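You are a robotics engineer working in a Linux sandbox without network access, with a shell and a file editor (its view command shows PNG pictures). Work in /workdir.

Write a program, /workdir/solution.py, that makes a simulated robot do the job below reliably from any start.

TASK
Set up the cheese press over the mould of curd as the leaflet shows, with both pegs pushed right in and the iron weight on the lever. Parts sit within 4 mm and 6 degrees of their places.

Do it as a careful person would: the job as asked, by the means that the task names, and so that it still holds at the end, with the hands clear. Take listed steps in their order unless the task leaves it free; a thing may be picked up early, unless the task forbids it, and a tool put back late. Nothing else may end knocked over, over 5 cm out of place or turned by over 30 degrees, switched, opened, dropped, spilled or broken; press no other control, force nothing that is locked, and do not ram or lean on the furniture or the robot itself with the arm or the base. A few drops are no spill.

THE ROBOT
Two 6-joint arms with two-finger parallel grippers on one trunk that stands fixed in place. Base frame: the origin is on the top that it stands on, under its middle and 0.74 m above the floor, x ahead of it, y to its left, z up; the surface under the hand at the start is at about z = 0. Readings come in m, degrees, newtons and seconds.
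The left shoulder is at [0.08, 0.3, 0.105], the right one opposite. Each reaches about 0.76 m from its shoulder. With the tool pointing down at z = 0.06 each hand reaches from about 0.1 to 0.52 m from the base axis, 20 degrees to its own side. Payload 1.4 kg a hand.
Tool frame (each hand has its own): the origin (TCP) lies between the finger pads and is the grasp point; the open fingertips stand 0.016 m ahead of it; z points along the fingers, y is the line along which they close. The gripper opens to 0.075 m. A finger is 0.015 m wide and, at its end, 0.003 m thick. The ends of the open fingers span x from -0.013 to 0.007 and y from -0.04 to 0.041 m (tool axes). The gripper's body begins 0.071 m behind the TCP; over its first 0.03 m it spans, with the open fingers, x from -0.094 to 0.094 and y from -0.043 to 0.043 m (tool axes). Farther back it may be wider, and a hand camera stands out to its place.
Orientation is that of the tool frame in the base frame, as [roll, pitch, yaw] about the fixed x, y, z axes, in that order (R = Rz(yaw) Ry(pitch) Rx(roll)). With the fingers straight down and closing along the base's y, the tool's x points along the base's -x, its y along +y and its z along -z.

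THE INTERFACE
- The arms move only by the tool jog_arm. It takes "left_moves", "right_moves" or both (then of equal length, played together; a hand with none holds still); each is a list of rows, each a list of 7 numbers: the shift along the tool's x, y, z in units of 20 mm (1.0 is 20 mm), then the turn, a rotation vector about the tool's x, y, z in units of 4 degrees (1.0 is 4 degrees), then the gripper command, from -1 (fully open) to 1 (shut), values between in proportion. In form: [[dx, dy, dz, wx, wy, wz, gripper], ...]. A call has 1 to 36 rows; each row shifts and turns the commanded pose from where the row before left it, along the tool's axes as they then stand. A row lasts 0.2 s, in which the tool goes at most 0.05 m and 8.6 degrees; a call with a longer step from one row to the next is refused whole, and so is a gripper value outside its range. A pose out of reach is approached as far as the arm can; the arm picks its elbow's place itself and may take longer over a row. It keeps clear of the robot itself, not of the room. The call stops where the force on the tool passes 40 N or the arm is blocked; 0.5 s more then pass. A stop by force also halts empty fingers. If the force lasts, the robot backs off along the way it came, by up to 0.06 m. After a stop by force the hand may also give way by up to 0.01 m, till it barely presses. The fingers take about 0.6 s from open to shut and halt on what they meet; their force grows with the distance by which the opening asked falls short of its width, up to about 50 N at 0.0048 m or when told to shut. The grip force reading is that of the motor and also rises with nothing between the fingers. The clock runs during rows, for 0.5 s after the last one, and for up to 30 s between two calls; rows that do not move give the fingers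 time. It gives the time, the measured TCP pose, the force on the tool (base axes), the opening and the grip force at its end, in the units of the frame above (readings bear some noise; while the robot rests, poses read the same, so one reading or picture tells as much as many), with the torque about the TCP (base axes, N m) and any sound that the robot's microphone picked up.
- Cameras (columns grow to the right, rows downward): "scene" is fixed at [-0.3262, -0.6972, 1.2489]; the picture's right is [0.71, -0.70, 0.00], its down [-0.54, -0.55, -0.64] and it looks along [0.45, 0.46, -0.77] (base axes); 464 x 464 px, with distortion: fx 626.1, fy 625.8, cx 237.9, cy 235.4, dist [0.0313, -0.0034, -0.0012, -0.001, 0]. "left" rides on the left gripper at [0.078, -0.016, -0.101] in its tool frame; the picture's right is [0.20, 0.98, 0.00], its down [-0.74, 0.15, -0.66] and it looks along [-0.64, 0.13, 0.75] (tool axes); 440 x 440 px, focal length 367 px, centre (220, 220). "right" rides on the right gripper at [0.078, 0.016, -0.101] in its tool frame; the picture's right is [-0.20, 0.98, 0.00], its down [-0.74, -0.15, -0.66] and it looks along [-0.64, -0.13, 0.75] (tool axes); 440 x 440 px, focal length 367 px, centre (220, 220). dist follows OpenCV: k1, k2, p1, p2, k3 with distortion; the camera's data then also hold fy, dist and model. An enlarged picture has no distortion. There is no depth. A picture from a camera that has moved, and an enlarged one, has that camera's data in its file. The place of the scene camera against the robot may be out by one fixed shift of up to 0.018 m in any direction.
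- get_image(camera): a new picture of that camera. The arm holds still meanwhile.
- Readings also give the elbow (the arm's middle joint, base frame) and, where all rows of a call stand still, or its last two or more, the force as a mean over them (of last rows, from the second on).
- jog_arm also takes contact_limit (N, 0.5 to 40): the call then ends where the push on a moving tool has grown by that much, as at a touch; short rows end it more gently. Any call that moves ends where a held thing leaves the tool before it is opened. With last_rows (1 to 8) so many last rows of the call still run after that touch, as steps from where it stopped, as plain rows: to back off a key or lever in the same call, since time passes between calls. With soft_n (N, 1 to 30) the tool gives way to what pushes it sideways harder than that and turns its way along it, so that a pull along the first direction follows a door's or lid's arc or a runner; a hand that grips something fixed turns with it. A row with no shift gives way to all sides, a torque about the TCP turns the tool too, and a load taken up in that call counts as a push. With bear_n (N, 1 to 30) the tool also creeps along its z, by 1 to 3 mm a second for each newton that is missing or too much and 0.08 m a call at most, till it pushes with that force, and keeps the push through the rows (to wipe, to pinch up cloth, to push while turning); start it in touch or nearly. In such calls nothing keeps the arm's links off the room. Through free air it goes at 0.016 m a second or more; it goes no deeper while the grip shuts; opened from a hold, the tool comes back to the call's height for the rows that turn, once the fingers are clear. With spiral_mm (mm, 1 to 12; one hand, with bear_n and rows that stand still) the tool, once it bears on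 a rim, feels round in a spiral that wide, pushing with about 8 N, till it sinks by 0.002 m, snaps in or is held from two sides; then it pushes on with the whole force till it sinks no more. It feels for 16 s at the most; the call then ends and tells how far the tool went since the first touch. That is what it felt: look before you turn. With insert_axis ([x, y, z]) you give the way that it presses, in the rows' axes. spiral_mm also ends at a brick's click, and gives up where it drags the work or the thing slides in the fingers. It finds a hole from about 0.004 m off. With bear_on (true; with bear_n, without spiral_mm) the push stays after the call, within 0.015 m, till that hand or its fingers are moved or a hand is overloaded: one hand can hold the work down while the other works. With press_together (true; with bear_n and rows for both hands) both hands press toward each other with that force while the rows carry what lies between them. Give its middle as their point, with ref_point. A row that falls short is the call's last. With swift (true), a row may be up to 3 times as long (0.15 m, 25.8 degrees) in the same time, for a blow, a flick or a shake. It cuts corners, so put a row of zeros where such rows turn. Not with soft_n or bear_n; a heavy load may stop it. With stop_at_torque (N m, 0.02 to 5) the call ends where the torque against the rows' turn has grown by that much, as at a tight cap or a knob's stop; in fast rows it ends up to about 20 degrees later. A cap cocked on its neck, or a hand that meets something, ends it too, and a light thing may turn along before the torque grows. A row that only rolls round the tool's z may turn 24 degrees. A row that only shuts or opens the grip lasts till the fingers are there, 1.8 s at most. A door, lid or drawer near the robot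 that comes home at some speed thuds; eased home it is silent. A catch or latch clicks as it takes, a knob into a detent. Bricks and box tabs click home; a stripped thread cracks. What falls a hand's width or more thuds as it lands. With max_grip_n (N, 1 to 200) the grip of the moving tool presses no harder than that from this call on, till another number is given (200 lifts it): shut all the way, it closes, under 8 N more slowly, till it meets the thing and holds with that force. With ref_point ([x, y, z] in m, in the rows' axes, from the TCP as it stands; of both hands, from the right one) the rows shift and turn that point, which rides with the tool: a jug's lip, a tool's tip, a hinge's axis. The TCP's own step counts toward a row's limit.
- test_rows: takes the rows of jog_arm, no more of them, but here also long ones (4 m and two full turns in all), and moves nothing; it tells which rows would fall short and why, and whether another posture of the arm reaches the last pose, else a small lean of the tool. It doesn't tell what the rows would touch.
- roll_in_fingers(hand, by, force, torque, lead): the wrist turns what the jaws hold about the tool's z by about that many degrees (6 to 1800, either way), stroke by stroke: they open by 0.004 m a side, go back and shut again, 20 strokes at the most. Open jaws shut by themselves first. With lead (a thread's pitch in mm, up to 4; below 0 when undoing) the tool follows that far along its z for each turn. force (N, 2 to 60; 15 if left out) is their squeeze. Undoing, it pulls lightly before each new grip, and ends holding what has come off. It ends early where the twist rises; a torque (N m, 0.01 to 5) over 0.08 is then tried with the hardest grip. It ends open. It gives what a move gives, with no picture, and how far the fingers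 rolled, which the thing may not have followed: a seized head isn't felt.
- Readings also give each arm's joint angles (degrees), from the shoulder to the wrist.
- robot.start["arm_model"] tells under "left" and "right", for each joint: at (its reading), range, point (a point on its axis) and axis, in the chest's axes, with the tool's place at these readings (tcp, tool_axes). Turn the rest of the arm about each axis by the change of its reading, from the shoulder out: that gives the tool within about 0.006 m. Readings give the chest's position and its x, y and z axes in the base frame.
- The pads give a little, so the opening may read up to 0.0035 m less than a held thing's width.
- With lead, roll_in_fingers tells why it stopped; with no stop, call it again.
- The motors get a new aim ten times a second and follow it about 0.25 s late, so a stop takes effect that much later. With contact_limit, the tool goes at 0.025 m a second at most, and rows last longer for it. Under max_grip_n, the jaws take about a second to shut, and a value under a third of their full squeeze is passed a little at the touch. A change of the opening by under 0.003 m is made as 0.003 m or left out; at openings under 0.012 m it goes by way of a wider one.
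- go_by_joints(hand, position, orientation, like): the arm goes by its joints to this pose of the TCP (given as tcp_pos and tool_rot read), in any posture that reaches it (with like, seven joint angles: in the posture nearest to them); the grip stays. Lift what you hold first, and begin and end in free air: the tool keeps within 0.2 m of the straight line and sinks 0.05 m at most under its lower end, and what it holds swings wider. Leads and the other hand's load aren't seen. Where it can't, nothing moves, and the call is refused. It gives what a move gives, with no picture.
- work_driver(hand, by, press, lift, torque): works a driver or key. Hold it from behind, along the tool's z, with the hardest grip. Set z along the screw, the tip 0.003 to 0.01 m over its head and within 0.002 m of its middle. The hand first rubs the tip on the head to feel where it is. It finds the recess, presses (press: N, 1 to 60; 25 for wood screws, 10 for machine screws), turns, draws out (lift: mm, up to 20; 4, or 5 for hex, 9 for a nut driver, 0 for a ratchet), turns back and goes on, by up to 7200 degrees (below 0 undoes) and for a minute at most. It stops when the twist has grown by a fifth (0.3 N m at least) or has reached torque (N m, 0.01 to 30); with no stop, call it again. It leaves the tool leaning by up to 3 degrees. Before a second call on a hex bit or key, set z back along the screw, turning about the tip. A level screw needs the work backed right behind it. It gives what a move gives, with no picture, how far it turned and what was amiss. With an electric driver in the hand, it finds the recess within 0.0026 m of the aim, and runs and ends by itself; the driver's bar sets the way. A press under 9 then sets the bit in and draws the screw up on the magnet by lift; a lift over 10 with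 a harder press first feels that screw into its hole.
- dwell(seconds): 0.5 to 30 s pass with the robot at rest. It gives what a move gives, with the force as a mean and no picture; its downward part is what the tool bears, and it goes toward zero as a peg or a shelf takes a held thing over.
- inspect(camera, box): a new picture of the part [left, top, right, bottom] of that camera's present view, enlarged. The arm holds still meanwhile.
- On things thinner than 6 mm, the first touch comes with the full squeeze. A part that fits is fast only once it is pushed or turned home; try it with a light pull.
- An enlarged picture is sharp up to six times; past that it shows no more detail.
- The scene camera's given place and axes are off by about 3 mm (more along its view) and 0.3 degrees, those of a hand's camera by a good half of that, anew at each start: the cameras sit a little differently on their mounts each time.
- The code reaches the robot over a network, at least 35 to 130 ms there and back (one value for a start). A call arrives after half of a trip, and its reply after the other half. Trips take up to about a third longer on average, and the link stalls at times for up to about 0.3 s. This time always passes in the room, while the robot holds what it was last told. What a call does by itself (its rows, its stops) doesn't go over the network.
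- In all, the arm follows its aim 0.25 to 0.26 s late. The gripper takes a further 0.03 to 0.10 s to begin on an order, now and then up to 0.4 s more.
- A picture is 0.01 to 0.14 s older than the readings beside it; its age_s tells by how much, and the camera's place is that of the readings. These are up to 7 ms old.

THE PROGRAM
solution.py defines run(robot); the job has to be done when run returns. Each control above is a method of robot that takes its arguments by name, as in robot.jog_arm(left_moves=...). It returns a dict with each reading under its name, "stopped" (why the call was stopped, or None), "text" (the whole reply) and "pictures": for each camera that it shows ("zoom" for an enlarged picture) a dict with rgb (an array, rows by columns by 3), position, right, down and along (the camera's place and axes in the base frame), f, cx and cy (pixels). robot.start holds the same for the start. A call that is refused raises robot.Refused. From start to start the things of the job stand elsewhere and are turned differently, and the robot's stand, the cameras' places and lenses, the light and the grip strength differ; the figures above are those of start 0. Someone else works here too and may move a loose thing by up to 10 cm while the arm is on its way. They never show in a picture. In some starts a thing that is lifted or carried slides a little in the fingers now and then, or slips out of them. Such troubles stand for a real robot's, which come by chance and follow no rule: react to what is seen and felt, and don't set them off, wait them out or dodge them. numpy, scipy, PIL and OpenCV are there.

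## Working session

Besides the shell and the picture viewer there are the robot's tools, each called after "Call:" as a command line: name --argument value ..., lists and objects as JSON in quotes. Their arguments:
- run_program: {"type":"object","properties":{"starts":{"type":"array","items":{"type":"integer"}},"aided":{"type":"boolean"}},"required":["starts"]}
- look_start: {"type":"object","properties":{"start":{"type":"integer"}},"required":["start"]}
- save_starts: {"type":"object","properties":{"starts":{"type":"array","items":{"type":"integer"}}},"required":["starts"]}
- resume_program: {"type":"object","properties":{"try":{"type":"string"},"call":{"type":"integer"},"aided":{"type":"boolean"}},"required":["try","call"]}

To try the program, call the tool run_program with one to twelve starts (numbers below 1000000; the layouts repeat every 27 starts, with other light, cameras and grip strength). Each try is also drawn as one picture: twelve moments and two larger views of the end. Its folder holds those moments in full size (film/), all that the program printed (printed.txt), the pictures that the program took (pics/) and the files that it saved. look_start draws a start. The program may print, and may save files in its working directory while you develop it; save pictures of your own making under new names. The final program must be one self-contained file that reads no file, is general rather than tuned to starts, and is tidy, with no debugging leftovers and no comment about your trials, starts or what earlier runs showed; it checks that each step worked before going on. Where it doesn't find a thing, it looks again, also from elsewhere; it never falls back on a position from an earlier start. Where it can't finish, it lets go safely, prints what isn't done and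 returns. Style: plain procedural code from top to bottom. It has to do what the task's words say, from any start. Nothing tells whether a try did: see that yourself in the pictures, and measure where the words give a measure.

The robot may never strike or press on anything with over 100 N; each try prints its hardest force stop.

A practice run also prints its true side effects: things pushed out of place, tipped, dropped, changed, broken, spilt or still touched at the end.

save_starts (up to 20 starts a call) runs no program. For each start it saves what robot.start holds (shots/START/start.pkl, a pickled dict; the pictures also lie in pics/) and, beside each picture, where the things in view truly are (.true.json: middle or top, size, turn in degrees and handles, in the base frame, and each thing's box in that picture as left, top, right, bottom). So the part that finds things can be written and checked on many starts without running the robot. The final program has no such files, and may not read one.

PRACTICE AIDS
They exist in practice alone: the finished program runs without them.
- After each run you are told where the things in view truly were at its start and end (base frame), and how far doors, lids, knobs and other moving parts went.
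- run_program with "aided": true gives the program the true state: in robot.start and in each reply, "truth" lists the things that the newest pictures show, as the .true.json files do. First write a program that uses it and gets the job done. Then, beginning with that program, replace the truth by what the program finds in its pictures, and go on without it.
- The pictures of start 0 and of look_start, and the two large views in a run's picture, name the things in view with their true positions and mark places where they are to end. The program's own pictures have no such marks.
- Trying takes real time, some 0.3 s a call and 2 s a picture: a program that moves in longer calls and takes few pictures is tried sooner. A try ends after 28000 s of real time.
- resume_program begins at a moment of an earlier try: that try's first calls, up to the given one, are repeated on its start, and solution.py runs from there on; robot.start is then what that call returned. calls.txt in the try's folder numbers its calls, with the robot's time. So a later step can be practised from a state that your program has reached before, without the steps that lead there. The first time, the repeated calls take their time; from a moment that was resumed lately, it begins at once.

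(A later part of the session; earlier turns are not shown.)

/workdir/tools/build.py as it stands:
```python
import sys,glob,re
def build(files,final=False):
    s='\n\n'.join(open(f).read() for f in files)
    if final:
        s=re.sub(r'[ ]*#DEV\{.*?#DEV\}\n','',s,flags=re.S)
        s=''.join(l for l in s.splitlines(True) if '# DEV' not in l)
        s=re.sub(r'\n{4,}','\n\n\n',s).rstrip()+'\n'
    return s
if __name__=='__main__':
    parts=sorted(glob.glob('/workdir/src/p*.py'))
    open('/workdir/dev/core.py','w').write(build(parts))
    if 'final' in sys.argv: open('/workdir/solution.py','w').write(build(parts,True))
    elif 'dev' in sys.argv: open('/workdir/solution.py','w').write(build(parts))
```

```bash
cd /workdir; cat src/p7_grasps.py src/p8_plans.py
```

```text
# ---------------------------------------------------------------- choosing grasps

NEWTONS = {"base": 8.5, "dish": 1.0, "mould": 2.5, "follower": 0.5, "drilled post": 1.2,
           "plain post": 1.2, "long peg": 0.1, "rail": 0.8, "ram": 0.2, "lever": 0.7,
           "short peg": 0.1, "weight": 4.5}
BACKS = np.array([(length * np.sin(a * DEG), 0, -length * np.cos(a * DEG)) for a, length in
                  ((0, 0.07), (35, 0.07), (-35, 0.07), (70, 0.07), (-70, 0.07), (0, 0.04), (35, 0.04))])


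def symmetries(name):
    count = 24 if name in ROUND else {"ram": 4, "lever": 1, "base": 1}.get(name, 2)
    turns = spin(2, np.arange(count) * 2 * np.pi / count)
    if name in ("rail", "ram"):
        return np.vstack([turns, turns @ shift(z=2 * MIDDLE[name][2]) @ spin(0, np.pi)])
    return turns


def resting_pose(name):
    """How a thing lies when it is set down on the table."""
    if "peg" in name:
        tilt = (93.7 if name == "long peg" else 90) * DEG
        return shift(z=0.0089) @ spin(1, tilt) @ shift(z=0.003)
    if "post" in name or name == "ram":
        return shift(z=CORNERS[name][:, 0].max()) @ spin(1, np.pi / 2)
    return spin(1, 2.3 * DEG) @ shift(z=-0.0055) if name == "lever" else np.eye(4)


def pinch_places(name):
    """Rows of (point, closing axis, width, how far ahead of the TCP, merit), in mm."""
    if name in ("dish", "mould"):
        return [((0, 50.2, 12), 1, 4, 9, 1)] if name == "dish" else [((0, 40.1, 62), 1, 4, 7, 1)]
    if name == "base":
        return [((20, y, 39), 1, 44, 16, 1) for y in (-34, 34)]
    if name == "follower":
        return [((0, 0, 27), 1, 29.4, 7, 1)]
    if name == "weight":
        return [((0, 0, 17), 1, 50, 3, 1), ((0, 0, 22), 1, 50, 3, 0.9)]
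    if name == "ram":
        return [((0, 0, 70), 1, 18, 3, 1), ((0, 0, 43), 1, 18, 7, 0.8)]
    if "peg" in name:
        shaft = [((0, 0, z), 1, 8, 8, 0.4) for z in ((25, 55) if name == "long peg" else (22,))]
        return [((0, 0, z), 1, 17.8, ahead, merit)
                for z, ahead, merit in ((-13, 5, 1), (-13, 10.5, 0.95), (-18, 8, 0.7), (-18, 12, 0.6))] + shaft
    if "post" in name:
        body = [(z, (29.3, 35.5), merit) for z, merit in ((60, 0.7), (95, 1), (130, 1))]
        neck = [(z, (23.7, 29.8), merit) for z, merit in ((172, 0.9), (195, 0.8))]
        return [((0, 0, z), axis, widths[axis], 4, merit)
                for z, widths, merit in body + neck for axis in (0, 1)]
    if name == "rail":
        return ([((x, 0, 8), 1, 48, 11, merit) for x, merit in ((0, 1), (25, 0.9), (50, 0.7), (88, 0.4))]
                + [((x, y, 7.9), 2, 15.7, 0, merit) for x, y, merit in ((36, 0, 0.9), (36, 12, 0.8))])
    return [((x, 0, 22.2), axis, (0, 12, 21.7)[axis], 6, 1 - abs(x - 15) / 200)
            for x in (-95, -60, -25, 0, 25, 55, 85) for axis in (1, 2)]


def grasp_table(name):
    """The tool poses in the thing's frame that pinch it and touch it nowhere else."""
    rows = []
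    for point, axis, width, ahead, merit in pinch_places(name):
        closing, across = np.eye(3)[axis], np.eye(3)[(axis + 1) % 3]
        for angle, sign in itertools.product(np.arange(36) * 10 * DEG, (1, -1)):
            if sign < 0 and name not in ("base", "dish", "mould", "lever", "rail"):
                continue
            G = axes(spin(axis, angle)[:3, :3] @ across, sign * closing, np.array(point) * MM)
            if name == "base" and G[2, 2] > -0.98:
                continue
            rows.append((G @ shift(min(3, 8.5 - ahead / 2) * MM, 0, -ahead * MM), width * MM, merit))
    G, width, merit = (np.array(column) for column in zip(*rows))
    opening = np.minimum(width + (0.036 if "post" in name else 0.024), OPEN)
    boxes = obstacles([(name, np.eye(4))])

    def clearance(T, gaps):
        return room_to_things(placed(T, np.array([closing_balls("left", g, g) for g in gaps])), boxes, NIMBLE)

    good = clearance(G, opening) > 0.006
    if name not in ("dish", "mould"):
        good &= clearance(G, width + 0.008) > 0
    backs = np.array([np.min([clearance(G @ shift(*share * back), opening)
                              for share in (0.08, 0.2, 0.4, 0.6, 0.8, 1)], 0) > 0.006 for back in BACKS]).T
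    good &= backs.any(1)
    table = {hand: np.array([closing_balls(hand, *gaps) for gaps in zip(opening[good], width[good])])
             for hand in HANDS}
    return dict(table, G=G[good], width=width[good], opening=opening[good], merit=merit[good],
                backs=backs[good])


GRASPS = {name: grasp_table(name) for name in NEWTONS}


def reach_score(w, hand, tools):
    """1 where the joints are well within their range, 0 or less where they are not."""
    q = reading_for(w, hand, tools, 1)
    stretch = np.nan_to_num(q[..., 2] - LOW[2] - 8 * DEG) / 2
    score = np.minimum((np.minimum(joint_room(q), stretch) - DEG) / (10 * DEG), 1)
    for posture in w["shunned"][hand]:
        score = np.where(abs(q - posture).max(-1) < 0.25, np.minimum(score, 0.3) / 4, score)
    return score


def all_told(*scores):
    """One score for several that all have to be good."""
    scores = np.array(np.broadcast_arrays(*scores))
    worth = 1 / (1 + (1 / np.clip(scores, 1e-6, 1) - 1).sum(0))
    return np.where(scores.min(0) > 0, worth, 0)


def rate(w, hand, name, stations, rows, ends=1):
    """Scores grasps that pass through the stations, and finds the way back that is free
    at the first station or two."""
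    table = GRASPS[name]
    space = dict(space_for(w, hand, name, alone=True), nimble=NIMBLE)

    def lowest(score, stations):
        for T in stations:
            live = np.flatnonzero(score > 0)
            score[live] = np.minimum(score[live], reach_score(w, hand, T[live]))
        for T in stations:
            live = np.flatnonzero(score > 0)
            if len(live):
                free = room(dict(space, balls=table[hand][rows[live]]), reading_for(w, hand, T[live], 1))
                score[live] = np.minimum(score[live], (free - 0.002) / 0.016)
        return score

    score = lowest(np.ones(len(rows)), stations)
    ways = np.full((len(BACKS), len(rows)), -1.0)
    for k, back in enumerate(BACKS):
        wanted = (score > 0) & table["backs"][rows, k] & (ways.max(0) < 0.85 * score)
        away = [T @ shift(*share * back) for T in stations[:ends] for share in (0.5, 1)]
        ways[k] = lowest(np.where(wanted, score, -1), away) * (1 - 0.06 * k)
    return ways.max(0), ways.argmax(0)


def swept(w, hand, name, rows, stations):
    """For each grasp, the balls of the arm and the hand at all of the stations."""
    return np.concatenate([np.concatenate([arm_balls(links(hand, reading_for(w, hand, T, 1))),
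                                           placed(T, GRASPS[name][hand][rows])], -2)
                           for T in stations], -2)


def with_backs(tools, back):
    return [moved(tools, share * np.einsum("nij,nj->ni", tools[:, :3, :3], BACKS[back]))
            for share in (0, 0.5, 1)]


def ratings(w, hand, name, poses, held=None, ends=1, company=None):
    """For each grasp, or the one held, that takes a thing through these poses: the best score,
    its symmetry and its way back. It has to leave room for one of the postures in company."""
    S = symmetries(name)
    G, rows = (held["G"], held["row"]) if held else (GRASPS[name]["G"], np.arange(len(GRASPS[name]["G"])))
    stations, all_rows = [(T @ S[:, None] @ G).reshape(-1, 4, 4) for T in poses], np.tile(rows, len(S))
    score, back = rate(w, hand, name, stations, all_rows, ends)
    live = np.flatnonzero(score > 0)
    if company is not None and len(live):
        balls = swept(w, hand, name, all_rows[live], [stations[0][live], stations[-1][live]])
        fits = [np.minimum(other["value"], room_between(balls, other["balls"]) / 0.025 - 0.4)
                for other in company]
        score[live] = np.minimum(score[live], np.max(fits + [np.zeros(len(live))], 0))
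    comfort = -abs(np.nan_to_num(joints_for(hand, stations[0]), nan=9) - PARK)[:, 4:].sum(1)
    best = np.where(score > 0, score + 0.05 * comfort, -9).reshape(len(S), -1).argmax(0)
    chosen = best * len(rows) + np.arange(len(rows))
    return {"score": score[chosen], "turn": S[best], "back": back[chosen], "G": G, "row": rows}


def chosen_grasp(hand, rating, k):
    return {"hand": hand, "G": rating["turn"][k] @ rating["G"][k], "row": rating["row"][k],
            "back": rating["back"][k]}


def sliding_grasps(w, name, start, goal, hands=HANDS, count=24):
    """Grasps that move a thing from one place to a near one without lifting it; the best first."""
    grasps = []
    for hand in hands:
        rating = ratings(w, hand, name, [start, goal, between(start, goal, 0.5)], None, 2)
        order, values = shortlist(w, name, rating, count)
        grasps += [dict(chosen_grasp(hand, rating, k), value=value) for k, value in zip(order, values)]
    return sorted(grasps, key=lambda grasp: -grasp["value"])


def strain(name, T, G):
    """The twist of a thing's weight about the line of the pads, as a share of what they bear."""
    tools = T @ G
    lever = (T[..., :3, :] @ np.r_[MIDDLE[name], 1]) - tools[..., :3, 3]
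    return NEWTONS[name] * abs((np.cross(lever, UP) * tools[..., :3, 1]).sum(-1)) / 0.15


def stations_for(w, name, in_air, count=1500):
    """Free poses for a thing: in the air between the arms, or on the table."""
    rng = w["rng"]
    if in_air:
        T = np.tile(np.eye(4), (count, 1, 1))
        T[:, :3, :3] = Rotation.random(len(T), random_state=rng).as_matrix()
        T = moved(T @ shift(*-MIDDLE[name]), rng.uniform((0.22, -0.25, 0.14), (0.58, 0.25, 0.42), (len(T), 3)))
    else:
        rest = resting_pose(name)
        T = spin(2, rng.uniform(0, 2 * np.pi, count)) @ moved(rest, -apply(rest, MIDDLE[name]) * [1, 1, 0])
        T = moved(T, rng.uniform((0.1, -0.55, 0), (0.6, 0.55, 0), (len(T), 3)))
    boxes, robot = obstacles(things(w, name)), np.vstack([TRUNK_BALLS, *map(stand_balls, HANDS)])
    free = []
    for some in np.array_split(T, count // 200):
        balls = placed(some, part_balls(name))
        inside = np.minimum(balls[..., 1] - w["span"][0], w["span"][1] - balls[..., 1]) + 0.02
        floor = (balls[..., 2] - balls[..., 3] if in_air else inside).min(1)
        free += [np.minimum.reduce([room_to_things(balls, boxes), room_between(balls, robot) + 0.01, floor])]
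    return T[np.concatenate(free) > (0.05 if in_air else 0.018)]


def shortlist(w, name, rating, count):
    value = rating["score"] * GRASPS[name]["merit"][rating["row"]]
    order = np.argsort(-value * w["rng"].uniform(0.4, 1, len(value)))[:count]
    return order[value[order] > 0], value[order][value[order] > 0]


def best_station(w, name, giver, first, taker, last, in_air):
    """The best pose and pair of grasps for passing a thing on, or None."""
    table, rng, S = GRASPS[name], w["rng"], symmetries(name)
    stations = stations_for(w, name, in_air)
    choices = []
    for hand, rating, turns, count in ((giver, first, S if name in ROUND else S[:1], 40), (taker, last, S, 110)):
        order, value = shortlist(w, name, rating, 40)
        if not len(order) or not len(stations):
            return None
        i, j = np.divmod(rng.permutation(len(order) * len(turns)), len(turns))
        G, rows = turns[j] @ rating["G"][order[i]], rating["row"][order[i]]
        balls = placed(stations[0] @ G, table[hand][rows])
        keep = np.flatnonzero(in_air | (((balls[..., 2] - balls[..., 3]) * NIMBLE).min(1) > 0.005))[:count]
        if not len(keep):
            return None
        value = all_told(reach_score(w, hand, stations[:, None] @ G[keep]), value[i[keep]])
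        value *= np.clip(1.2 - strain(name, stations[:, None], G[keep]), 0, 1)
        choices.append((order[i[keep]], G[keep], rows[keep], value))
    (one, G1, rows1, values1), (_, G2, rows2, values2) = choices
    total = np.minimum(values1[:, :, None], values2[:, None]) * (1 + values1[:, :, None] * values2[:, None]) / 2
    if in_air:
        apart = room_between(placed(G1, table[giver][rows1])[:, None], placed(G2, table[taker][rows2]))
        total = np.minimum(total, apart / 0.02 - 0.3)
    total = (total * rng.uniform(0.7, 1, total.shape)).reshape(len(stations), -1)
    k = np.argsort(-total.max(1))[:150]
    a, b = np.divmod(total[k].argmax(1), len(G2))
    T, heights = stations[k], (0,) if in_air else (0, 0.03)
    tools = T @ G1[a], T @ G2[b]
    (score1, back1), (score2, back2) = (
        rate(w, hand, name, [moved(tool, height * UP) for height in heights], rows)
        for hand, tool, rows in zip((giver, taker), tools, (rows1[a], rows2[b])))
    value = np.minimum(all_told(values1[k, a], values2[k, b]), all_told(score1, score2))
    if in_air:
        ways = [swept(w, hand, name, rows, with_backs(tool, back)) for hand, tool, rows, back
                in zip((giver, taker), tools, (rows1[a], rows2[b]), (back1, back2))]
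        count = ways[0].shape[1] // 3
        free = np.minimum(room_between(ways[0][:, :count], ways[1]), room_between(ways[0], ways[1][:, :count]))
        value = all_told(value, free / 0.02 - 0.3)
    n = np.nan_to_num(value, nan=-1).argmax()
    if not value[n] > 0:
        return None
    return {"value": value[n], "first": one[a[n]], "station": T[n], "G": G1[a[n]],
            "in air": in_air, "back": back1[n],
            "next": {"hand": taker, "G": G2[b[n]], "row": rows2[b[n]], "back": back2[n]}}


def holder_of(w, name):
    parent, _ = w["frames"].get(name, (None, None))
    return parent if parent in HANDS else None


def first_grasps(w, name, way_out):
    """For each hand that could carry a thing: the rating of the grasps that pick it up."""
    holder = holder_of(w, name)
    if holder:
        return {holder: {"score": np.ones(1), "G": inverse(w["frames"][name][1])[None],
                         "row": np.array([w["grasp"][holder]["row"]])}}
    return {hand: ratings(w, hand, name, way_out) for hand in HANDS if not w["held"][hand]}


def ways_to_pass(w, name, firsts, lasts):
    """Routes by way of one station."""
    routes = []
    for giver, taker, in_air in itertools.product(firsts, lasts, (False, True)):
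        if not in_air or (giver != taker and name not in UPRIGHT):
            route = best_station(w, name, giver, firsts[giver], taker, lasts[taker], in_air)
            routes += [dict(route, hand=giver)] if route else []
    return routes


def ways_to_pass_twice(w, name, firsts, lasts):
    """The first legs of routes by way of two stations."""
    G = GRASPS[name]["G"]
    every = {hand: {"score": np.ones(len(G)), "G": G, "row": np.arange(len(G))} for hand in lasts}
    routes = []
    for second in ways_to_pass(w, name, every, lasts) + ways_to_pass(w, name, every, lasts):
        middle = {"score": np.array([second["value"]]), "G": second["G"][None], "row": np.array([second["first"]])}
        routes += ways_to_pass(w, name, firsts, {second["hand"]: middle})
    return [dict(route, value=route["value"] / 2) for route in routes]


def plan_route(w, name, way_out, way_in, company):
    """How a thing gets from the poses of its way out to those of its way in: in one grasp, or by
    way of stations. None if it can't."""
    holder, firsts = holder_of(w, name), first_grasps(w, name, way_out)
    lasts = {hand: ratings(w, hand, name, way_in, company=company[hand])
             for hand in HANDS if w["held"][hand] in (None, name)}
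    routes = []
    for hand, first in firsts.items():
        last = ratings(w, hand, name, way_in, first, company=company[hand]) if holder else lasts[hand]
        value = all_told(first["score"], last["score"]) * GRASPS[name]["merit"][last["row"]]
        k = (value * w["rng"].uniform(0.97, 1, len(value))).argmax()
        routes.append({"value": value[k] * (4 if holder else 2), "hand": hand, "first": k,
                       "station": None, "G": last["turn"][k] @ last["G"][k], "back": last["back"][k]})
    if max(route["value"] for route in routes) < 0.6:
        routes += ways_to_pass(w, name, firsts, lasts)
    if max(route["value"] for route in routes) < 0.1:
        routes += ways_to_pass_twice(w, name, firsts, lasts)
    route = max(routes, key=lambda route: route["value"])
    if route["value"] <= 0:
        return None
    if not holder:
        route["pick"] = chosen_grasp(route["hand"], firsts[route["hand"]], route["first"])
    return route


def routes_to_table(w, name, way_out, count=1500, height=0.0):
    """Routes that take a thing to a free place on the table in one grasp; the best first."""
    stations, routes = moved(stations_for(w, name, False, count)[:400], height * UP), {}
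    for hand, first in first_grasps(w, name, way_out).items():
        for k, worth in zip(*shortlist(w, name, first, 12)):
            pick = chosen_grasp(hand, first, k) if "turn" in first else None
            G = pick["G"] if pick else first["G"][k]
            tools = stations @ G
            score, back = rate(w, hand, name, [tools, moved(tools, 0.04 * UP)], first["row"][[k] * len(tools)])
            value = all_told(score, worth)
            for n in np.flatnonzero(score > 0):
                if value[n] > routes.get(n, {"value": 0})["value"]:
                    routes[n] = {"value": value[n], "pick": pick, "station": stations[n], "G": G,
                                 "in air": False, "back": back[n]}
    return sorted(routes.values(), key=lambda route: -route["value"])
# ---------------------------------------------------------------- the leaflet's places, and plans

def peg_seat(x, y, z):
    return shift(x * MM, y * MM, z * MM) @ spin(0, -np.pi / 2)


PIVOT = shift(-0.1316, 0, 0.0223)

# In the leaflet's order: what each part sits on, its seat in that one's frame, how far it
# goes in, and the most newtons that it is pushed with.
SEATS = {"dish": ("base", shift(-0.055, 0, 0.046), 0.007, 5),
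         "mould": ("base", shift(-0.055, 0, 0.05), 0.014, 5),
         "follower": ("mould", shift(z=0.048), 0.024, 5),
         "drilled post": ("base", shift(-0.13, 0, 0.0167), 0.03, 6),
         "plain post": ("base", shift(0.02, 0, 0.0167), 0.03, 6),
         "long peg": ("base", peg_seat(-130, -56, 31), 0.0805, 5),
         "rail": ("base", shift(-0.055, 0, 0.1649), 0.09, 5),
         "ram": ("rail", shift(z=-0.0289), 0.0444, 5),
         "lever": ("drilled post", shift(z=0.2161) @ inverse(PIVOT), 0.033, 4),
         "short peg": ("drilled post", peg_seat(0, -14.9, 216.1), 0.0385, 3),
         "weight": ("lever", shift(0.1388, 0, 0.036), 0.027, 4)}
POSTS = ("drilled post", "plain post")
HALF_WAY = 0.05

# For each part: the points of it that go in first, what they meet, and how much to picture.
LEADS = {"dish": [((0, 0, 0), "base", 0.07)],
         "mould": [((0, 0, 0.01), "dish", 0.06)],
         "follower": [((0, 0, 0), "mould", 0.05)],
         "drilled post": [((0, 0, 0), "base", 0.04)],
         "plain post": [((0, 0, 0), "base", 0.04)],
         "long peg": [((0, 0, 0.075), "base", 0.04)],
         "rail": [((-0.075, 0, 0), "drilled post", 0.04), ((0.075, 0, 0), "plain post", 0.04)],
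         "ram": [((0, 0, 0), "rail", 0.035)],
         "lever": [((-0.132, 0, 0.011), "drilled post", 0.04), ((0.018, 0, 0.011), "plain post", 0.04)],
         "short peg": [((0, 0, 0.03), "drilled post", 0.035)],
         "weight": [((0, 0, 0.005), "lever", 0.045)]}


def way_in(name):
    return UP if "peg" in name else -UP


def seat_of(w, name):
    """Where a part belongs, in the room; the rail and the lever go by the posts' tops."""
    anchor, T = SEATS[name][:2]
    if name not in ("rail", "lever"):
        return where(w, anchor) @ T
    base = where(w, "base")
    a, b = (apply(inverse(base) @ where(w, post), (0, 0, 0.2161)) for post in POSTS)
    heading = spin(2, np.arctan2(b[1] - a[1], b[0] - a[0]))
    if name == "rail":
        return base @ shift(*(a + b)[:2] / 2, T[2, 3]) @ heading
    return base @ shift(*a) @ heading @ inverse(PIVOT)


def before_seat(w, name, left):
    """The pose of a part with this much of its way in still to go."""
    return seat_of(w, name) @ shift(*-way_in(name) * left)


def off_line(w, name):
    """How far a part is from its seat along its way in, and how far beside that way."""
    points = np.array([point for point, _, _ in LEADS[name]])
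    miss = apply(inverse(seat_of(w, name)) @ where(w, name), points) - points
    along = miss @ way_in(name)
    return -along.mean(), np.linalg.norm(miss - np.outer(along, way_in(name)), axis=1).max()


def is_entered(w, name):
    left, aside = off_line(w, name)
    return -0.01 < left < SEATS[name][2] and aside < 0.007


def is_home(w, name):
    """Whether a part lies in its seat. Till it is pinned, the lever hangs down at its tail."""
    off = inverse(seat_of(w, name)) @ where(w, name)
    far = np.linalg.norm(apply(off, MIDDLE[name]) - MIDDLE[name])
    loose = name == "lever" and "short peg" not in w["done"]
    return (not holder_of(w, name) and far < (0.007 if loose else 0.002 if "peg" in name else 0.0032)
            and off[2, 2] > np.cos((7 if loose else 4) * DEG))


def freeing(w, name):
    """The shift that frees a thing from where it lies."""
    T = where(w, name)
    if name == w["step"] and is_entered(w, name):
        return before_seat(w, name, SEATS[name][2] + 0.012)[:3, 3] - T[:3, 3]
    if "peg" in name and "peg block" in w["frames"]:
        local = inverse(where(w, "peg block")) @ T
        tip = apply(local, (0, 0, SEATS[name][2]))
        if (abs(tip - MIDDLE["peg block"]) < (0.05, 0.046, 0.018)).all():
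            return -T[:3, 2] * (tip[1] * np.sign(local[1, 2]) + 0.053)
    return UP * (0.042 if name == "ram" else 0.03)


def way_out_of(w, name, drawn=0):
    by = freeing(w, name)
    return [moved(where(w, name), a) for a in np.linspace(drawn * unit(by), by, 3)]


def way_into(w, name, left=0):
    return [before_seat(w, name, a) for a in np.linspace(left, SEATS[name][2] + 0.012, 3)]


def levelling_grasps(w, hand, count):
    """Grasps that hold the lever level, each with the room that it takes."""
    lever = where(w, "lever")
    grasps = sliding_grasps(w, "lever", lever, seat_of(w, "lever"), [hand], count)
    for grasp in grasps:
        tools = with_backs(lever @ grasp["G"][None], [grasp["back"]])
        grasp["balls"] = swept(w, hand, "lever", [grasp["row"]], tools)[0]
    return grasps


def company_for(w, hand, name):
    """For the short peg, the other hand has to hold the lever."""
    return levelling_grasps(w, OTHER[hand], 24) if name == "short peg" else None


def plan_slide(w, name, start, goal, shares=(0.5, 0.2)):
    """The first grasp for sliding a peg to a goal, in one go or more, and how far it slides."""
    plan = dict((sliding_grasps(w, name, start, goal) + [{"value": 0}])[0], share=1)
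    for k, share in enumerate(shares):
        if plan["value"] < 1.2 * share:
            middle = between(start, goal, share)
            first = plan_slide(w, name, start, middle, ())
            value = 0.7 * min(first["value"], plan_slide(w, name, middle, goal, shares[:k])["value"])
            if value > plan["value"]:
                plan = dict(first, value=value, share=share)
    return plan


def plan_step(w, name):
    """The best route of a part to its seat. The long peg may be gripped anew half way out or in."""
    company = {hand: company_for(w, hand, name) for hand in HANDS}
    outs, ins = [(0, {"value": 9})], [(0, {"value": 9})]
    if name == "long peg":
        ins.append((HALF_WAY, plan_slide(w, name, before_seat(w, name, HALF_WAY), seat_of(w, name))))
        drawn = np.linalg.norm(freeing(w, name)) - 0.039
        if not holder_of(w, name) and drawn > 0.01:
            outs.append((drawn, plan_slide(w, name, where(w, name), way_out_of(w, name, drawn)[0])))
    routes = []
    for (drawn, draw), (left, finish) in itertools.product(outs, ins):
        if min(draw["value"], finish["value"]) > 0 and all(route["value"] < 1 for route in routes):
            route = plan_route(w, name, way_out_of(w, name, drawn), way_into(w, name, left), company)
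            if route:
                value = min(route["value"], 2 * draw["value"], 2 * finish["value"])
                routes.append(dict(route, value=value * 0.8 ** np.count_nonzero([drawn, left]),
                                   drawn=drawn, draw=draw, left=left))
    return max(routes, key=lambda route: route["value"], default=None)


def hardness(score):
    return 1 / (np.maximum(score, 0) + 0.04)


def step_hardness(w, name, site, firsts):
    """About how hard a step would be with the base at this site."""
    w = dict(w, frames=dict(w["frames"], base=("room", site)))
    for earlier in list(SEATS)[:list(SEATS).index(name)]:
        w["frames"][earlier] = ("room", seat_of(w, earlier))
    costs = []
    for hand in HANDS:
        last = ratings(w, hand, name, way_into(w, name), company=company_for(w, hand, name))
        ending = hardness(last["score"] * GRASPS[name]["merit"])
        costs.append((hardness(firsts[hand]["score"]) + ending).min())
        costs.append(min(hardness(first["score"]).min() for first in firsts.values()) + ending.min()
                     + (3 if "peg" in name else 1.5))
    return min(costs)


def better_sites(w):
    """Routes for the base to sites where the arms can build the press with more ease."""
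    here = {"station": where(w, "base"), "cost": 0}
    routes = routes_to_table(w, "base", way_out_of(w, "base"), 6000)
    for route in routes:
        far, turn = gap(here["station"], route["station"])
        route["cost"] = 6 + hardness(route["value"]) + 4 * far + 0.3 * turn
    routes.sort(key=lambda route: route["cost"])
    for name, count in (("long peg", 110), ("lever", 45), ("weight", 34), ("rail", 26), ("short peg", 20),
                        ("plain post", 10), ("drilled post", 8), ("ram", 6), ("mould", 4), ("dish", 4)):
        firsts = first_grasps(w, name, way_out_of(w, name, HALF_WAY if name == "long peg" else 0))
        routes = routes[:count]
        for route in [here] + routes:
            cost = step_hardness(w, name, route["station"], firsts)
            route["cost"] += cost
            route.setdefault("costs", []).append(cost)  # DEV
        routes.sort(key=lambda route: route["cost"])
    for route in [here] + routes[:2]:  # DEV
        note(w, "SITE", route["station"][:2, 3] / MM, round(to_twist(route["station"])[5] / DEG), route["cost"], np.array(route["costs"]))  # DEV
    return [route for route in routes if route["cost"] < here["cost"]]
```

```bash
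cd /workdir; cat src/p9_job.py src/pz_dev.py
```

```text
# ---------------------------------------------------------------- handling things

def tool_for(w, name, T):
    """The pose of the tool that has the held thing at T."""
    return T @ inverse(w["frames"][name][1])


def go(w, hand, T):
    """Takes the tool through free air to a pose, with the other arm out of the way."""
    if not w["held"][OTHER[hand]]:
        park(w, OTHER[hand])
    goal = reading_for(w, hand, T)
    if travel(w, hand, goal):
        return True
    w["shunned"][hand] += (goal,)
    return False


def holds(w, hand):
    """Whether the fingers stand as far apart as the thing between them is wide."""
    width = GRASPS[w["held"][hand]]["width"][w["grasp"][hand]["row"]]
    return max(width - 0.006, 0.0012) < w["width"][hand] < width + 0.004


def open_hand(w, hand):
    """Takes all push off, opens the fingers and draws them back."""
    w["load"][hand] = (0.0, np.zeros(3))
    relax(w, hand)
    w["held"][hand] = None
    work_fingers(w, hand, 5)
    start, back = where(w, hand), BACKS[w["grasp"][hand]["back"]]
    return any(glide(w, hand, start @ shift(*share * back)) for share in (1, 0.7, 0.4))


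def sight(w, names, cameras, slides):
    """Looks at the last named thing with each camera; one that none of them sees is astray."""
    seen = any([look(w, camera, names, slides=slides) for camera in cameras])
    if not seen and not holder_of(w, names[-1]):
        w["astray"].add(names[-1])
    return seen


def check_table(w, camera):
    """Looks round, and notes loose things that have been moved; False if there are any."""
    for name in look_round(w, camera):
        loose = name in NEWTONS and w["frames"][name][0] == "room"
        if loose and look(w, camera, [name], slides=(4, 12)) is False:
            sight(w, [name], [other for other in CAMERAS if other != camera], (4, 12))
    return not w["astray"]


def let_go(w, name, parent):
    """Leaves a held thing where it is, and checks that it stays."""
    hand = holder_of(w, name)
    rehang(w, name, parent, doubt(1, 1))
    if "peg" in name and is_entered(w, name):
        set_frame(w, name, parent, SEATS[name][1] @ shift(z=-off_line(w, name)[0]), doubt((0.4, 0.4, 2), 1))
    open_hand(w, hand)
    return sight(w, [parent, name], (hand, OTHER[hand], "scene"), (4, 12))


def take(w, name, grasp):
    """Grips a thing, where it stands or in the other hand."""
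    hand, G, giver = grasp["hand"], grasp["G"], holder_of(w, name)
    w["opening"][hand], w["grasp"][hand] = GRASPS[name]["opening"][grasp["row"]], grasp
    back = BACKS[grasp["back"]]
    note(w, "TAKE", name, hand, G[:3, 3] / MM, (where(w, name) @ G)[:3, 2], grasp["back"])  # DEV
    if not go(w, hand, where(w, name) @ G @ shift(*back)):
        return False
    if not check_table(w, hand) or not (look(w, hand, [name], slides=(4,)) or sight(w, [name], ["scene"], (4,))):
        return False
    start = where(w, hand)
    for share in (0.45, 0):
        T = where(w, name) @ G @ shift(*share * back)
        if glide(w, hand, T):
            nudge(w, hand, T, 0.002 if share else 0.001)
        gone = share > 0 and look(w, hand, [name], around(G[:3, 3], 0.06)) is False
        note(w, "at grasp", to_twist(inverse(T) @ where(w, hand)) / np.repeat([MM, DEG], 3), push_on(w, hand))  # DEV
        if gone or gap(where(w, hand), T)[0] > (0.008 if share else 0.004):
            note(w, "BLOCKED", gone)  # DEV
            relax(w, hand)
            glide(w, hand, start)
            loosen(w, name, wobble(w, name, 2))
            sight(w, [name], [hand], (4, 12))
            return False
    w["held"][hand] = name
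    work_fingers(w, hand, 6)
    note(w, "closed", w["width"][hand] / MM, w["reply"][hand + "_grip_force"])  # DEV
    if not holds(w, hand):
        open_hand(w, hand)
        loosen(w, name, wobble(w, name, 4))
        return False
    off = to_twist(relative(w, hand, name)[0] @ G) * [1, 0, 1, 0, 1, 0]
    T = from_twist(off) @ inverse(G)
    about = adjoint(inverse(T))
    set_frame(w, name, hand, T, about @ doubt((1.5, 1.5, 1.5), (1.5, 2, 1.5)) @ about.T)
    w["load"][hand] = (NEWTONS[name], apply(T, MIDDLE[name]))
    if giver:
        open_hand(w, giver)
    relax(w, hand)
    return True


def pick_up(w, name, grasp, by):
    """Grips a thing and frees it along a straight line."""
    if not take(w, name, grasp):
        return False
    hand, start = grasp["hand"], where(w, name)
    for share in (min(0.008 / np.linalg.norm(by), 1), 1):
        T = tool_for(w, name, moved(start, share * by))
        glide(w, hand, T, 0.025)
        nudge(w, hand, T, 0.002)
        note(w, "lift", to_twist(inverse(T) @ where(w, hand)) / np.repeat([MM, DEG], 3), push_on(w, hand), w["width"][hand] / MM)  # DEV
    for camera in (hand, "scene"):
        look(w, camera, [name], slides=(3, 10))
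    return holds(w, hand)


def adopt(w, name, route):
    """Of the ways in which a held thing looks the same, goes by the one that the route has."""
    hand, T = w["frames"][name]
    turned = min(symmetries(name), key=lambda S: gap(T @ S, inverse(route["G"]))[1])
    rehang(w, name, hand, wobble(w, name, 0.5), turned)
    w["grasp"][hand]["back"] = route["back"]
    return hand


def set_down(w, name, route):
    """Stands a held thing on the table."""
    hand, station = adopt(w, name, route), route["station"]
    note(w, "SET DOWN", name, hand, station[:3, 3] / MM)  # DEV
    if not any(go(w, hand, tool_for(w, name, moved(station, height * UP))) for height in (0.04, 0.025)):
        return False
    loosen(w, name, wobble(w, name, 0.7))
    look(w, "scene", [name])
    if not check_table(w, hand) or not holds(w, hand):
        return False
    for height in (0.008, -0.002):
        glide(w, hand, tool_for(w, name, moved(station, height * UP)), 0.02)
        nudge(w, hand, tool_for(w, name, moved(station, height * UP)))
    open_hand(w, hand)
    stand_at(w, name, station, 3)
    return sight(w, [name], (hand, "scene"), (4, 12))


def hand_over(w, name, route):
    """Gives a held thing to the other hand."""
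    hand = adopt(w, name, route)
    note(w, "HAND OVER", name, hand, route["station"][:3, 3] / MM)  # DEV
    if not go(w, hand, route["station"] @ route["G"]) or not holds(w, hand):
        return False
    nudge(w, hand, route["station"] @ route["G"], 0.003)
    loosen(w, name, wobble(w, name, 0.7))
    look(w, "scene", [name])
    return take(w, name, route["next"])


# ---------------------------------------------------------------- seating a part

def lead_doubt(w, name, point, meets, slack=0.7):
    """The spread of a point against what it meets (room axes), less some along its way in."""
    T = where(w, name)
    across = T[:3, :3] @ (np.eye(3) - slack * np.outer(way_in(name), way_in(name))) @ adjoint(shift(*-np.array(point)))[:3]
    return across @ relative(w, meets, name)[2] @ across.T


def look_at_leads(w, name, cameras):
    for camera, (point, meets, reach) in itertools.product(cameras, LEADS[name]):
        look(w, camera, [meets, name], around(point, reach))


def hover(w, name, left):
    """The tool pose that has the part this far before its seat."""
    return tool_for(w, name, before_seat(w, name, left))


def stroke_balls(w, name, share=1):
    """The room that the arm with this part needs to seat it and to go a share of its way back."""
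    hand = holder_of(w, name)
    back = shift(*share * BACKS[w["grasp"][hand]["back"]])
    way = reading_for(w, hand, np.array([where(w, hand), hover(w, name, 0), hover(w, name, 0) @ back]))
    return body_balls(w, hand, way[~np.isnan(way).any(1)]).reshape(-1, 4)


def line_up(w, name, left):
    """Brings a held part to this distance before its seat, watched from as many sides as it takes."""
    hand = holder_of(w, name)
    helper = OTHER[hand]
    look_at_leads(w, name, (hand, "scene"))
    for attempt in range(5):
        glide(w, hand, hover(w, name, left + 0.006 * (attempt == 0)), 0.025)
        if attempt:
            nudge(w, hand, hover(w, name, left), 0.0006)
            look_at_leads(w, name, [helper, hand] if w["held"][helper] else [helper])
        doubts = [lead_doubt(w, name, point, meets) for point, meets, _ in LEADS[name]]
        k = np.argmax([np.trace(spread) for spread in doubts])
        sure = np.trace(doubts[k]) < 0.0006 ** 2
        note(w, "line up", name, np.array(off_line(w, name)) / MM, np.sqrt(np.trace(doubts[k])) / MM)  # DEV
        if (attempt == 0 or not sure) and attempt < 4 and not w["held"][helper]:
            point, meets, reach = LEADS[name][k]
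            w["opening"][helper] = OPEN
            watch(w, helper, [meets, name], around(point, reach), doubts[k], stroke_balls(w, name))
            look_round(w, helper)
            look_at_leads(w, name, [helper])
        elif off_line(w, name)[1] < 0.001 and abs(off_line(w, name)[0] - left) < 0.002:
            return True
    return off_line(w, name)[1] < 0.002


def drive(w, name, left):
    """Moves a held part in till that much of the way is left; False if that takes force."""
    hand = holder_of(w, name)
    way = seat_of(w, name)[:3, :3] @ way_in(name)
    step = 0.006
    for _ in range(40):
        now = off_line(w, name)[0]
        note(w, "drive", np.array(off_line(w, name)) / MM, round(push_on(w, hand) @ way, 1), push_on(w, hand), np.round(gap(where(w, name), seat_of(w, name))[1] / DEG, 1))  # DEV
        if now < left + 0.001:
            return True
        if (push_on(w, hand) @ way > SEATS[name][3]
                or not glide(w, hand, hover(w, name, max(now - step, left - 0.001)), 0.025)):
            break
        step = np.clip(1.5 * (now - off_line(w, name)[0]), 0.003, 0.005 if name == "short peg" else 0.015)
    return False


def hold_level(w, hand):
    """The free hand grips the lever and holds its hole before that of the post."""
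    if not w["held"][hand]:
        stroke, grasps = stroke_balls(w, "short peg", 0), levelling_grasps(w, hand, 200)
        values = np.array([all_told(grasp["value"], room_between(grasp["balls"], stroke) / 0.025 - 0.2)
                           for grasp in grasps])
        if not any(values[k] > 0 and take(w, "lever", grasps[k]) for k in np.argsort(-values)[:3]):
            return False
    for _ in range(4):
        for camera in HANDS:
            look(w, camera, ["drilled post", "lever"], around(PIVOT[:3, 3], 0.05))
        goal = seat_of(w, "lever") @ PIVOT @ spin(1, -0.5 * DEG) @ inverse(PIVOT)
        miss = apply(inverse(goal @ PIVOT) @ where(w, "lever"), PIVOT[:3, 3])
        note(w, "LEVEL", miss / MM, to_twist(inverse(goal) @ where(w, "lever"))[3:] / DEG, push_on(w, hand))  # DEV
        if np.hypot(miss[0], miss[2]) < 0.001:
            break
        glide(w, hand, tool_for(w, "lever", goal), 0.015)
        nudge(w, hand, tool_for(w, "lever", goal), 0.0005, 2)
    return np.hypot(miss[0], miss[2]) < 0.0025


def leave_lever(w):
    hand = holder_of(w, "lever")
    if hand:
        let_go(w, "lever", "drilled post")
        park(w, hand)


def enter(w, name):
    """Lines a held part up and starts it into its seat, drawing back where it catches."""
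    hand, depth = holder_of(w, name), SEATS[name][2]
    bite = 0.023 if name == "short peg" else min(depth, 0.009)
    for _ in range(3):
        loosen(w, name, wobble(w, name, 0.7))
        if not holds(w, hand) or not line_up(w, name, depth + 0.005):
            return False
        if name == "short peg" and not (hold_level(w, OTHER[hand]) and line_up(w, name, depth + 0.003)):
            return False
        if drive(w, name, depth - bite):
            look_at_leads(w, name, HANDS if w["held"][OTHER[hand]] else [OTHER[hand]])
            if off_line(w, name)[0] < depth - bite + 0.004:
                return True
        note(w, "CAUGHT", name)  # DEV
        relax(w, hand)
        glide(w, hand, hover(w, name, depth + 0.008), 0.025)
    return False


def examine(w, name):
    """Looks at a part in its seat from more sides, till its place there is sure."""
    anchor = SEATS[name][0]
    for hand in sorted(HANDS, key=lambda hand: gap(where(w, hand), where(w, name))[0]) * 2:
        spread = lead_doubt(w, name, MIDDLE[name], anchor, 0)
        note(w, "EXAMINE", name, np.array(off_line(w, name)) / MM, np.sqrt(np.trace(spread)) / MM)  # DEV
        if np.trace(spread) > 0.0007 ** 2 and not w["held"][hand]:
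            w["opening"][hand] = OPEN
            watch(w, hand, [anchor, name], CORNERS[name], spread)
            look_round(w, hand)
            look(w, hand, [anchor, name])


def press_in(w, name, left):
    """Takes an entered part on till that much of its way is left, and lets go."""
    hand = holder_of(w, name)
    for _ in range(3):
        drive(w, name, left or (-0.003 if "peg" in name else 0.001))
        loosen(w, name, wobble(w, name, 0.5))
        look_at_leads(w, name, [OTHER[hand]])
        look(w, OTHER[hand], [name])
        note(w, "driven", np.array(off_line(w, name)) / MM)  # DEV
        if off_line(w, name)[0] < left + 0.002:
            break
    if name == "short peg":
        leave_lever(w)
    let_go(w, name, SEATS[name][0])
    if not left and not is_home(w, name):
        examine(w, name)
    note(w, "RESULT", name, to_twist(inverse(seat_of(w, name)) @ where(w, name)) / np.repeat([MM, DEG], 3), is_home(w, name))  # DEV


def put_in(w, name, route):
    """Takes a held part to its seat, sets it in and lets go."""
    hand, depth = adopt(w, name, route), SEATS[name][2]
    note(w, "PUT IN", name, hand, hover(w, name, 0)[:3, 2], reading_for(w, hand, hover(w, name, 0)) / DEG)  # DEV
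    if any(go(w, hand, hover(w, name, depth + extra)) for extra in (0.025, 0.012)) and check_table(w, "scene"):
        if enter(w, name):
            press_in(w, name, route["left"])
        else:
            w["shunned"][hand] += (w["q"][hand],)
    if name == "short peg":
        leave_lever(w)
    dev_truth(w)  # DEV


# ---------------------------------------------------------------- the job

def keep_track(w, name):
    """Finds again whatever has left the fingers or been moved; False if the named thing is gone."""
    hand = holder_of(w, name)
    if hand and not holds(w, hand):
        note(w, "LOST", name)  # DEV
        rehang(w, name, "room", doubt(20, 20))
        open_hand(w, hand)
        w["astray"].add(name)
    check_table(w, "scene")
    w["astray"] |= {name} - set(w["frames"])
    gone = [other for other in SEARCH_ORDER if other in w["astray"] and not seek(w, other)]
    w["astray"].clear()
    return name not in gone


def fit_home(w, name):
    """Does one step of the leaflet, and again till the part is seen in its seat."""
    w["step"], w["shunned"] = name, dict.fromkeys(HANDS, ())
    for _ in range(12):
        if not keep_track(w, name):
            return False
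        if is_home(w, name):
            return True
        if "peg" in name and not holder_of(w, name) and is_entered(w, name):
            grasp = plan_slide(w, name, where(w, name), seat_of(w, name))
            note(w, "FINISH", name, grasp["value"], grasp["share"])  # DEV
            if grasp["value"] > 0 and take(w, name, grasp):
                press_in(w, name, (1 - grasp["share"]) * off_line(w, name)[0])
            continue
        route = plan_step(w, name)
        note(w, "ROUTE", name, *([route["value"], route["drawn"], route["left"]] if route else []))  # DEV
        if route is None:
            continue
        if route["drawn"]:
            if pick_up(w, name, route["draw"], route["drawn"] * route["draw"]["share"] * unit(freeing(w, name))):
                let_go(w, name, "peg block")
        elif "pick" in route and not pick_up(w, name, route["pick"], freeing(w, name)):
            continue
        elif route["station"] is not None:
            (hand_over if route["in air"] else set_down)(w, name, route)
        elif "pick" not in route:
            put_in(w, name, route)
    return False


def move_on_table(w, name, routes):
    """Takes a thing to the first of these places that it gets to."""
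    for route in routes[:1] + routes[:4]:
        if not keep_track(w, name):
            return False
        if holder_of(w, name) or pick_up(w, name, route["pick"], freeing(w, name)):
            if set_down(w, name, route):
                return True
    return not holder_of(w, name) or put_away(w, name)


def put_away(w, name):
    """Sets a held thing down at the nearest free place, or lets it go from as low as it can."""
    for height in (0, 0.01, 0.03):
        routes = routes_to_table(w, name, None, 6000, height)
        routes.sort(key=lambda route: hardness(route["value"]) + 10 * gap(route["station"], where(w, name))[0])
        for route in routes[:4]:
            set_down(w, name, route)
            if not holder_of(w, name):
                return True
    return False


def lying_on_base(w):
    boxes = obstacles([("base", where(w, "base"))])
    balls = {name: placed(moved(where(w, name), -0.01 * UP), part_balls(name))
             for name in SEATS if name in w["frames"]}
    return [name for name in balls
            if room_to_things(balls[name][None], boxes)[0] < 0 and balls[name][:, 2].min() > 0.02]


def make_room(w):
    """Clears the base, and moves it if the arms can't work well where it stands."""
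    for name in lying_on_base(w):
        routes = routes_to_table(w, name, way_out_of(w, name))
        move_on_table(w, name, [route for route in routes if gap(route["station"], where(w, "base"))[0] > 0.35])
    if not lying_on_base(w) and all(name in w["frames"] for name in SEATS):
        move_on_table(w, "base", better_sites(w))


def survey(w, name):
    """Measures a thing from two sides with each hand's camera."""
    for hand in HANDS:
        park(w, OTHER[hand])
        for _ in range(2):
            watch(w, hand, [name], CORNERS[name], np.eye(3) * 0.003 ** 2)
            look_round(w, hand)
            confirm(w, hand, name)


def run(robot):
    w = new_world(robot)
    dev_begin(w)  # DEV
    for hand in HANDS:
        rise(w, hand)
    w["floor"] = TALLEST
    for hand in HANDS:
        park(w, hand)
    find_all(w)
    w["floor"] = 0.0
    if dev_found(w):  # DEV
        return  # DEV
    if keep_track(w, "base"):
        survey(w, "base")
        make_room(w)
        dev_truth(w)  # DEV
        for name in SEATS:
            if not fit_home(w, name):
                break
            w["done"].append(name)
    for hand in HANDS:
        if w["held"][hand]:
            put_away(w, w["held"][hand])
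        park(w, hand)
    undone = [name for name in SEATS if name not in w["done"]]
    print("Not done: " + ", ".join(undone) if undone else "The press is set up.")
    dev_end(w)  # DEV
#DEV{
import sys, time, pickle, os
sys.path.insert(0, "/workdir/dev")
np.set_printoptions(precision=1, suppress=True, linewidth=170)


def note(w, *words):
    if "log" in w:
        print("%6.1f %5.0f" % (w.get("reply", {}).get("clock", 0), time.process_time()),
              *[round(x, 2) if isinstance(x, float) else x for x in words], file=w["log"], flush=True)


def dev_reply(w, reply):
    if "log" in w:
        for t in reply.get("truth") or []:
            w["truth"][t["name"]] = t


def dev_fit(w, view, name, fit):
    if "log" not in w or fit is None:
        return
    bad = fit["worth"] < GOOD_FIT
    note(w, "   fit%s" % (" BAD" if bad else ""), w["calls"], view["camera"], name, "q%.2f s%.1f n%d" % (fit["quality"], fit["surprise"], fit["length"]), "slid %d" % fit["slid"] if fit["slid"] else "")
    pickle.dump({"call": w["calls"], "name": name, "camera": view["camera"], "f": view["f"], "centre": view["centre"], "pose": fit["pose"],
                 "quality": fit["quality"], "spread": relative(w, CAMERAS[view["camera"]], name)[2],
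                 "w": {k: w[k] for k in ("frames", "q", "width", "errors", "load", "held")}}, w["fits"])
    w["fits"].flush()
    view.setdefault("raw", np.clip(view["rgb"], 0, 255).astype(np.uint8)[..., ::-1])
    img = view.setdefault("drawn", view["raw"].copy())
    uv = pixels(view, apply(fit["pose"] @ inverse(fit["about"]), fit["marks"]["X"]))
    for (u, v), m in zip(uv, fit["match"]):
        if 0 <= u < view["size"] - 1 and 0 <= v < view["size"] - 1:
            img[int(round(v)), int(round(u))] = (0, 255, 0) if m > 0.4 else (255, 0, 255)
    os.makedirs("fits", exist_ok=True)
    cv2.imwrite("fits/%04d.png" % w["calls"], img)


def true_world(w):
    import truth
    P = truth.true_poses(list(w["truth"].values()), fixtures=False)
    return P


def dev_truth(w):
    if "cheese press base" not in w["truth"] or "base" not in w["frames"]:
        return
    P = true_world(w)
    B, b = inverse(P["base"]), inverse(where(w, "base"))
    note(w, "TRUTH base", P["base"][:3, 3] / MM, w["truth"]["cheese press base"]["yaw"], "believed", where(w, "base")[:3, 3] / MM)
    import truth
    for t in w["truth"].values():
        n = truth.NAMES.get(t["name"])
        if n in SEATS and n in w["frames"] and w["frames"][n][0] != "room":
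            note(w, "TRUTH", n, apply(B, t["centre"]) / MM, t["yaw"], t["tilt"], t["foot_top_z"], "believed", apply(b @ where(w, n), MIDDLE[n]) / MM)


def dev_error(w, name):
    if not w.get("truth"):
        return ""
    P = dev_poses(w)
    A = where(w, name)
    out = []
    for other in (POSTS if name in POSTS else [name]):
        if other in P:
            S = spin(2, np.array([0, np.pi])) if name in ("peg block", "rack", "cradle") else np.eye(4)[None] if name == "leaflet" else symmetries(name)
            out.append((np.linalg.norm(apply(A, MIDDLE[name]) - apply(P[other], MIDDLE[name])), min(gap(A @ s, P[other])[1] for s in S), other == name))
    if not out:
        return "?"
    far, turn, same = min(out)
    return "%s %.0fmm %.0fd%s" % ("ok" if far < 0.045 and turn < 15 * DEG else "WRONG", far / MM, turn / DEG, "" if same else " other")


def dev_weigh(w, view, name, fit, worth, support, tint, share):
    note(w, "   weigh", w.get("calls"), view["camera"], name, "%.2f = q%.2f e%.2f t%.2f n%d" % (worth, fit["quality"], support, tint, 100 * share), dev_error(w, name), "s%.1f" % fit["surprise"])


class Counting:
    def __init__(self, w):
        self.w, self.robot = w, w["robot"]

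    def __getattr__(self, key):
        if key not in ("start", "Refused"):
            self.w["calls"] += 1
        return getattr(self.robot, key)


def dev_begin(w):
    import truth
    w["robot"], w["fits"] = Counting(w), open("fits.pkl", "wb")
    w["log"], w["truth"], w["calls"] = open("log.txt", "w"), {}, 0
    for t in w["robot"].start.get("truth") or []:
        w["truth"][t["name"]] = t


def dev_poses(w):
    import truth
    P = truth.true_poses(list(w["truth"].values()))
    if "peg block" in P:
        c = P["peg block"][:3, 3] - [-.111, .12, 0]
        P.setdefault("ram", shift(c[0], c[1], .004))
        P.setdefault("long peg", P["peg block"] @ shift(-.03, -.0448, .03) @ spin(0, -np.pi / 2))
        P.setdefault("short peg", P["peg block"] @ shift(.03, -.0448, .03) @ spin(0, -np.pi / 2))
    return P


def dev_place(w):
    P = dev_poses(w)
    for n, T in P.items():
        about = adjoint(pose(T[:3, :3].T))
        set_frame(w, n, "room", T, about @ doubt((3, 3, 0.7), (0.2, 0.2, 2)) @ about.T)


def dev_found(w):
    for name in SEARCH_ORDER:
        note(w, "FOUND", name, len(w["tints"].get(name, ())), dev_error(w, name) if name in w["frames"] else "MISSING")
    return os.path.exists("/workdir/dev/DETECT_ONLY")


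def dev_end(w):
    snap(w, "scene")
    dev_truth(w)
#DEV}
```

```bash
cd /workdir; touch dev/DETECT_ONLY; python3 tools/build.py dev; cat /tmp/ws.py; head -20 solution.py | head -5
```

```text
import sys,re,glob
from collections import defaultdict
T=defaultdict(list);F=defaultdict(list)
for f in sys.argv[1:]:
    best={}
    for l in open(f):
        m=re.search(r'weigh \S+ (\S+) (.*?) (-?\d\.\d\d) = q(\S+) e(\S+) t(\S+) n(\d+) (\S+)',l)
        if m:
            cam,n,wo,q,e,t,L,ok=m.groups();k=(n,ok=='ok');v=(float(wo),float(q),float(e),float(t),int(L))
            if ok!='?': best[k]=max(best.get(k,v),v)
        elif ' find ' in l or ' confirm ' in l:
            for (n,ok),v in best.items():
                if ok: T[n].append(v)
                elif (n,True) not in best: F[n].append(v)
            best={}
for n in T|F:
    t=sorted(T[n]);f=sorted(F[n])[::-1]
    s=lambda v:'%.2f(%.2f %.2f %.2f %d)'%v
    print('%-9s'%n[:9],'T',' '.join('%.2f'%v[0] for v in t[::max(1,len(t)//12)]).replace('0.','.'),'med',s(t[len(t)//2]) if t else '','| F',' '.join(s(v) for v in f[:2]))
import itertools

import cv2
import numpy as np
from scipy import ndimage
```

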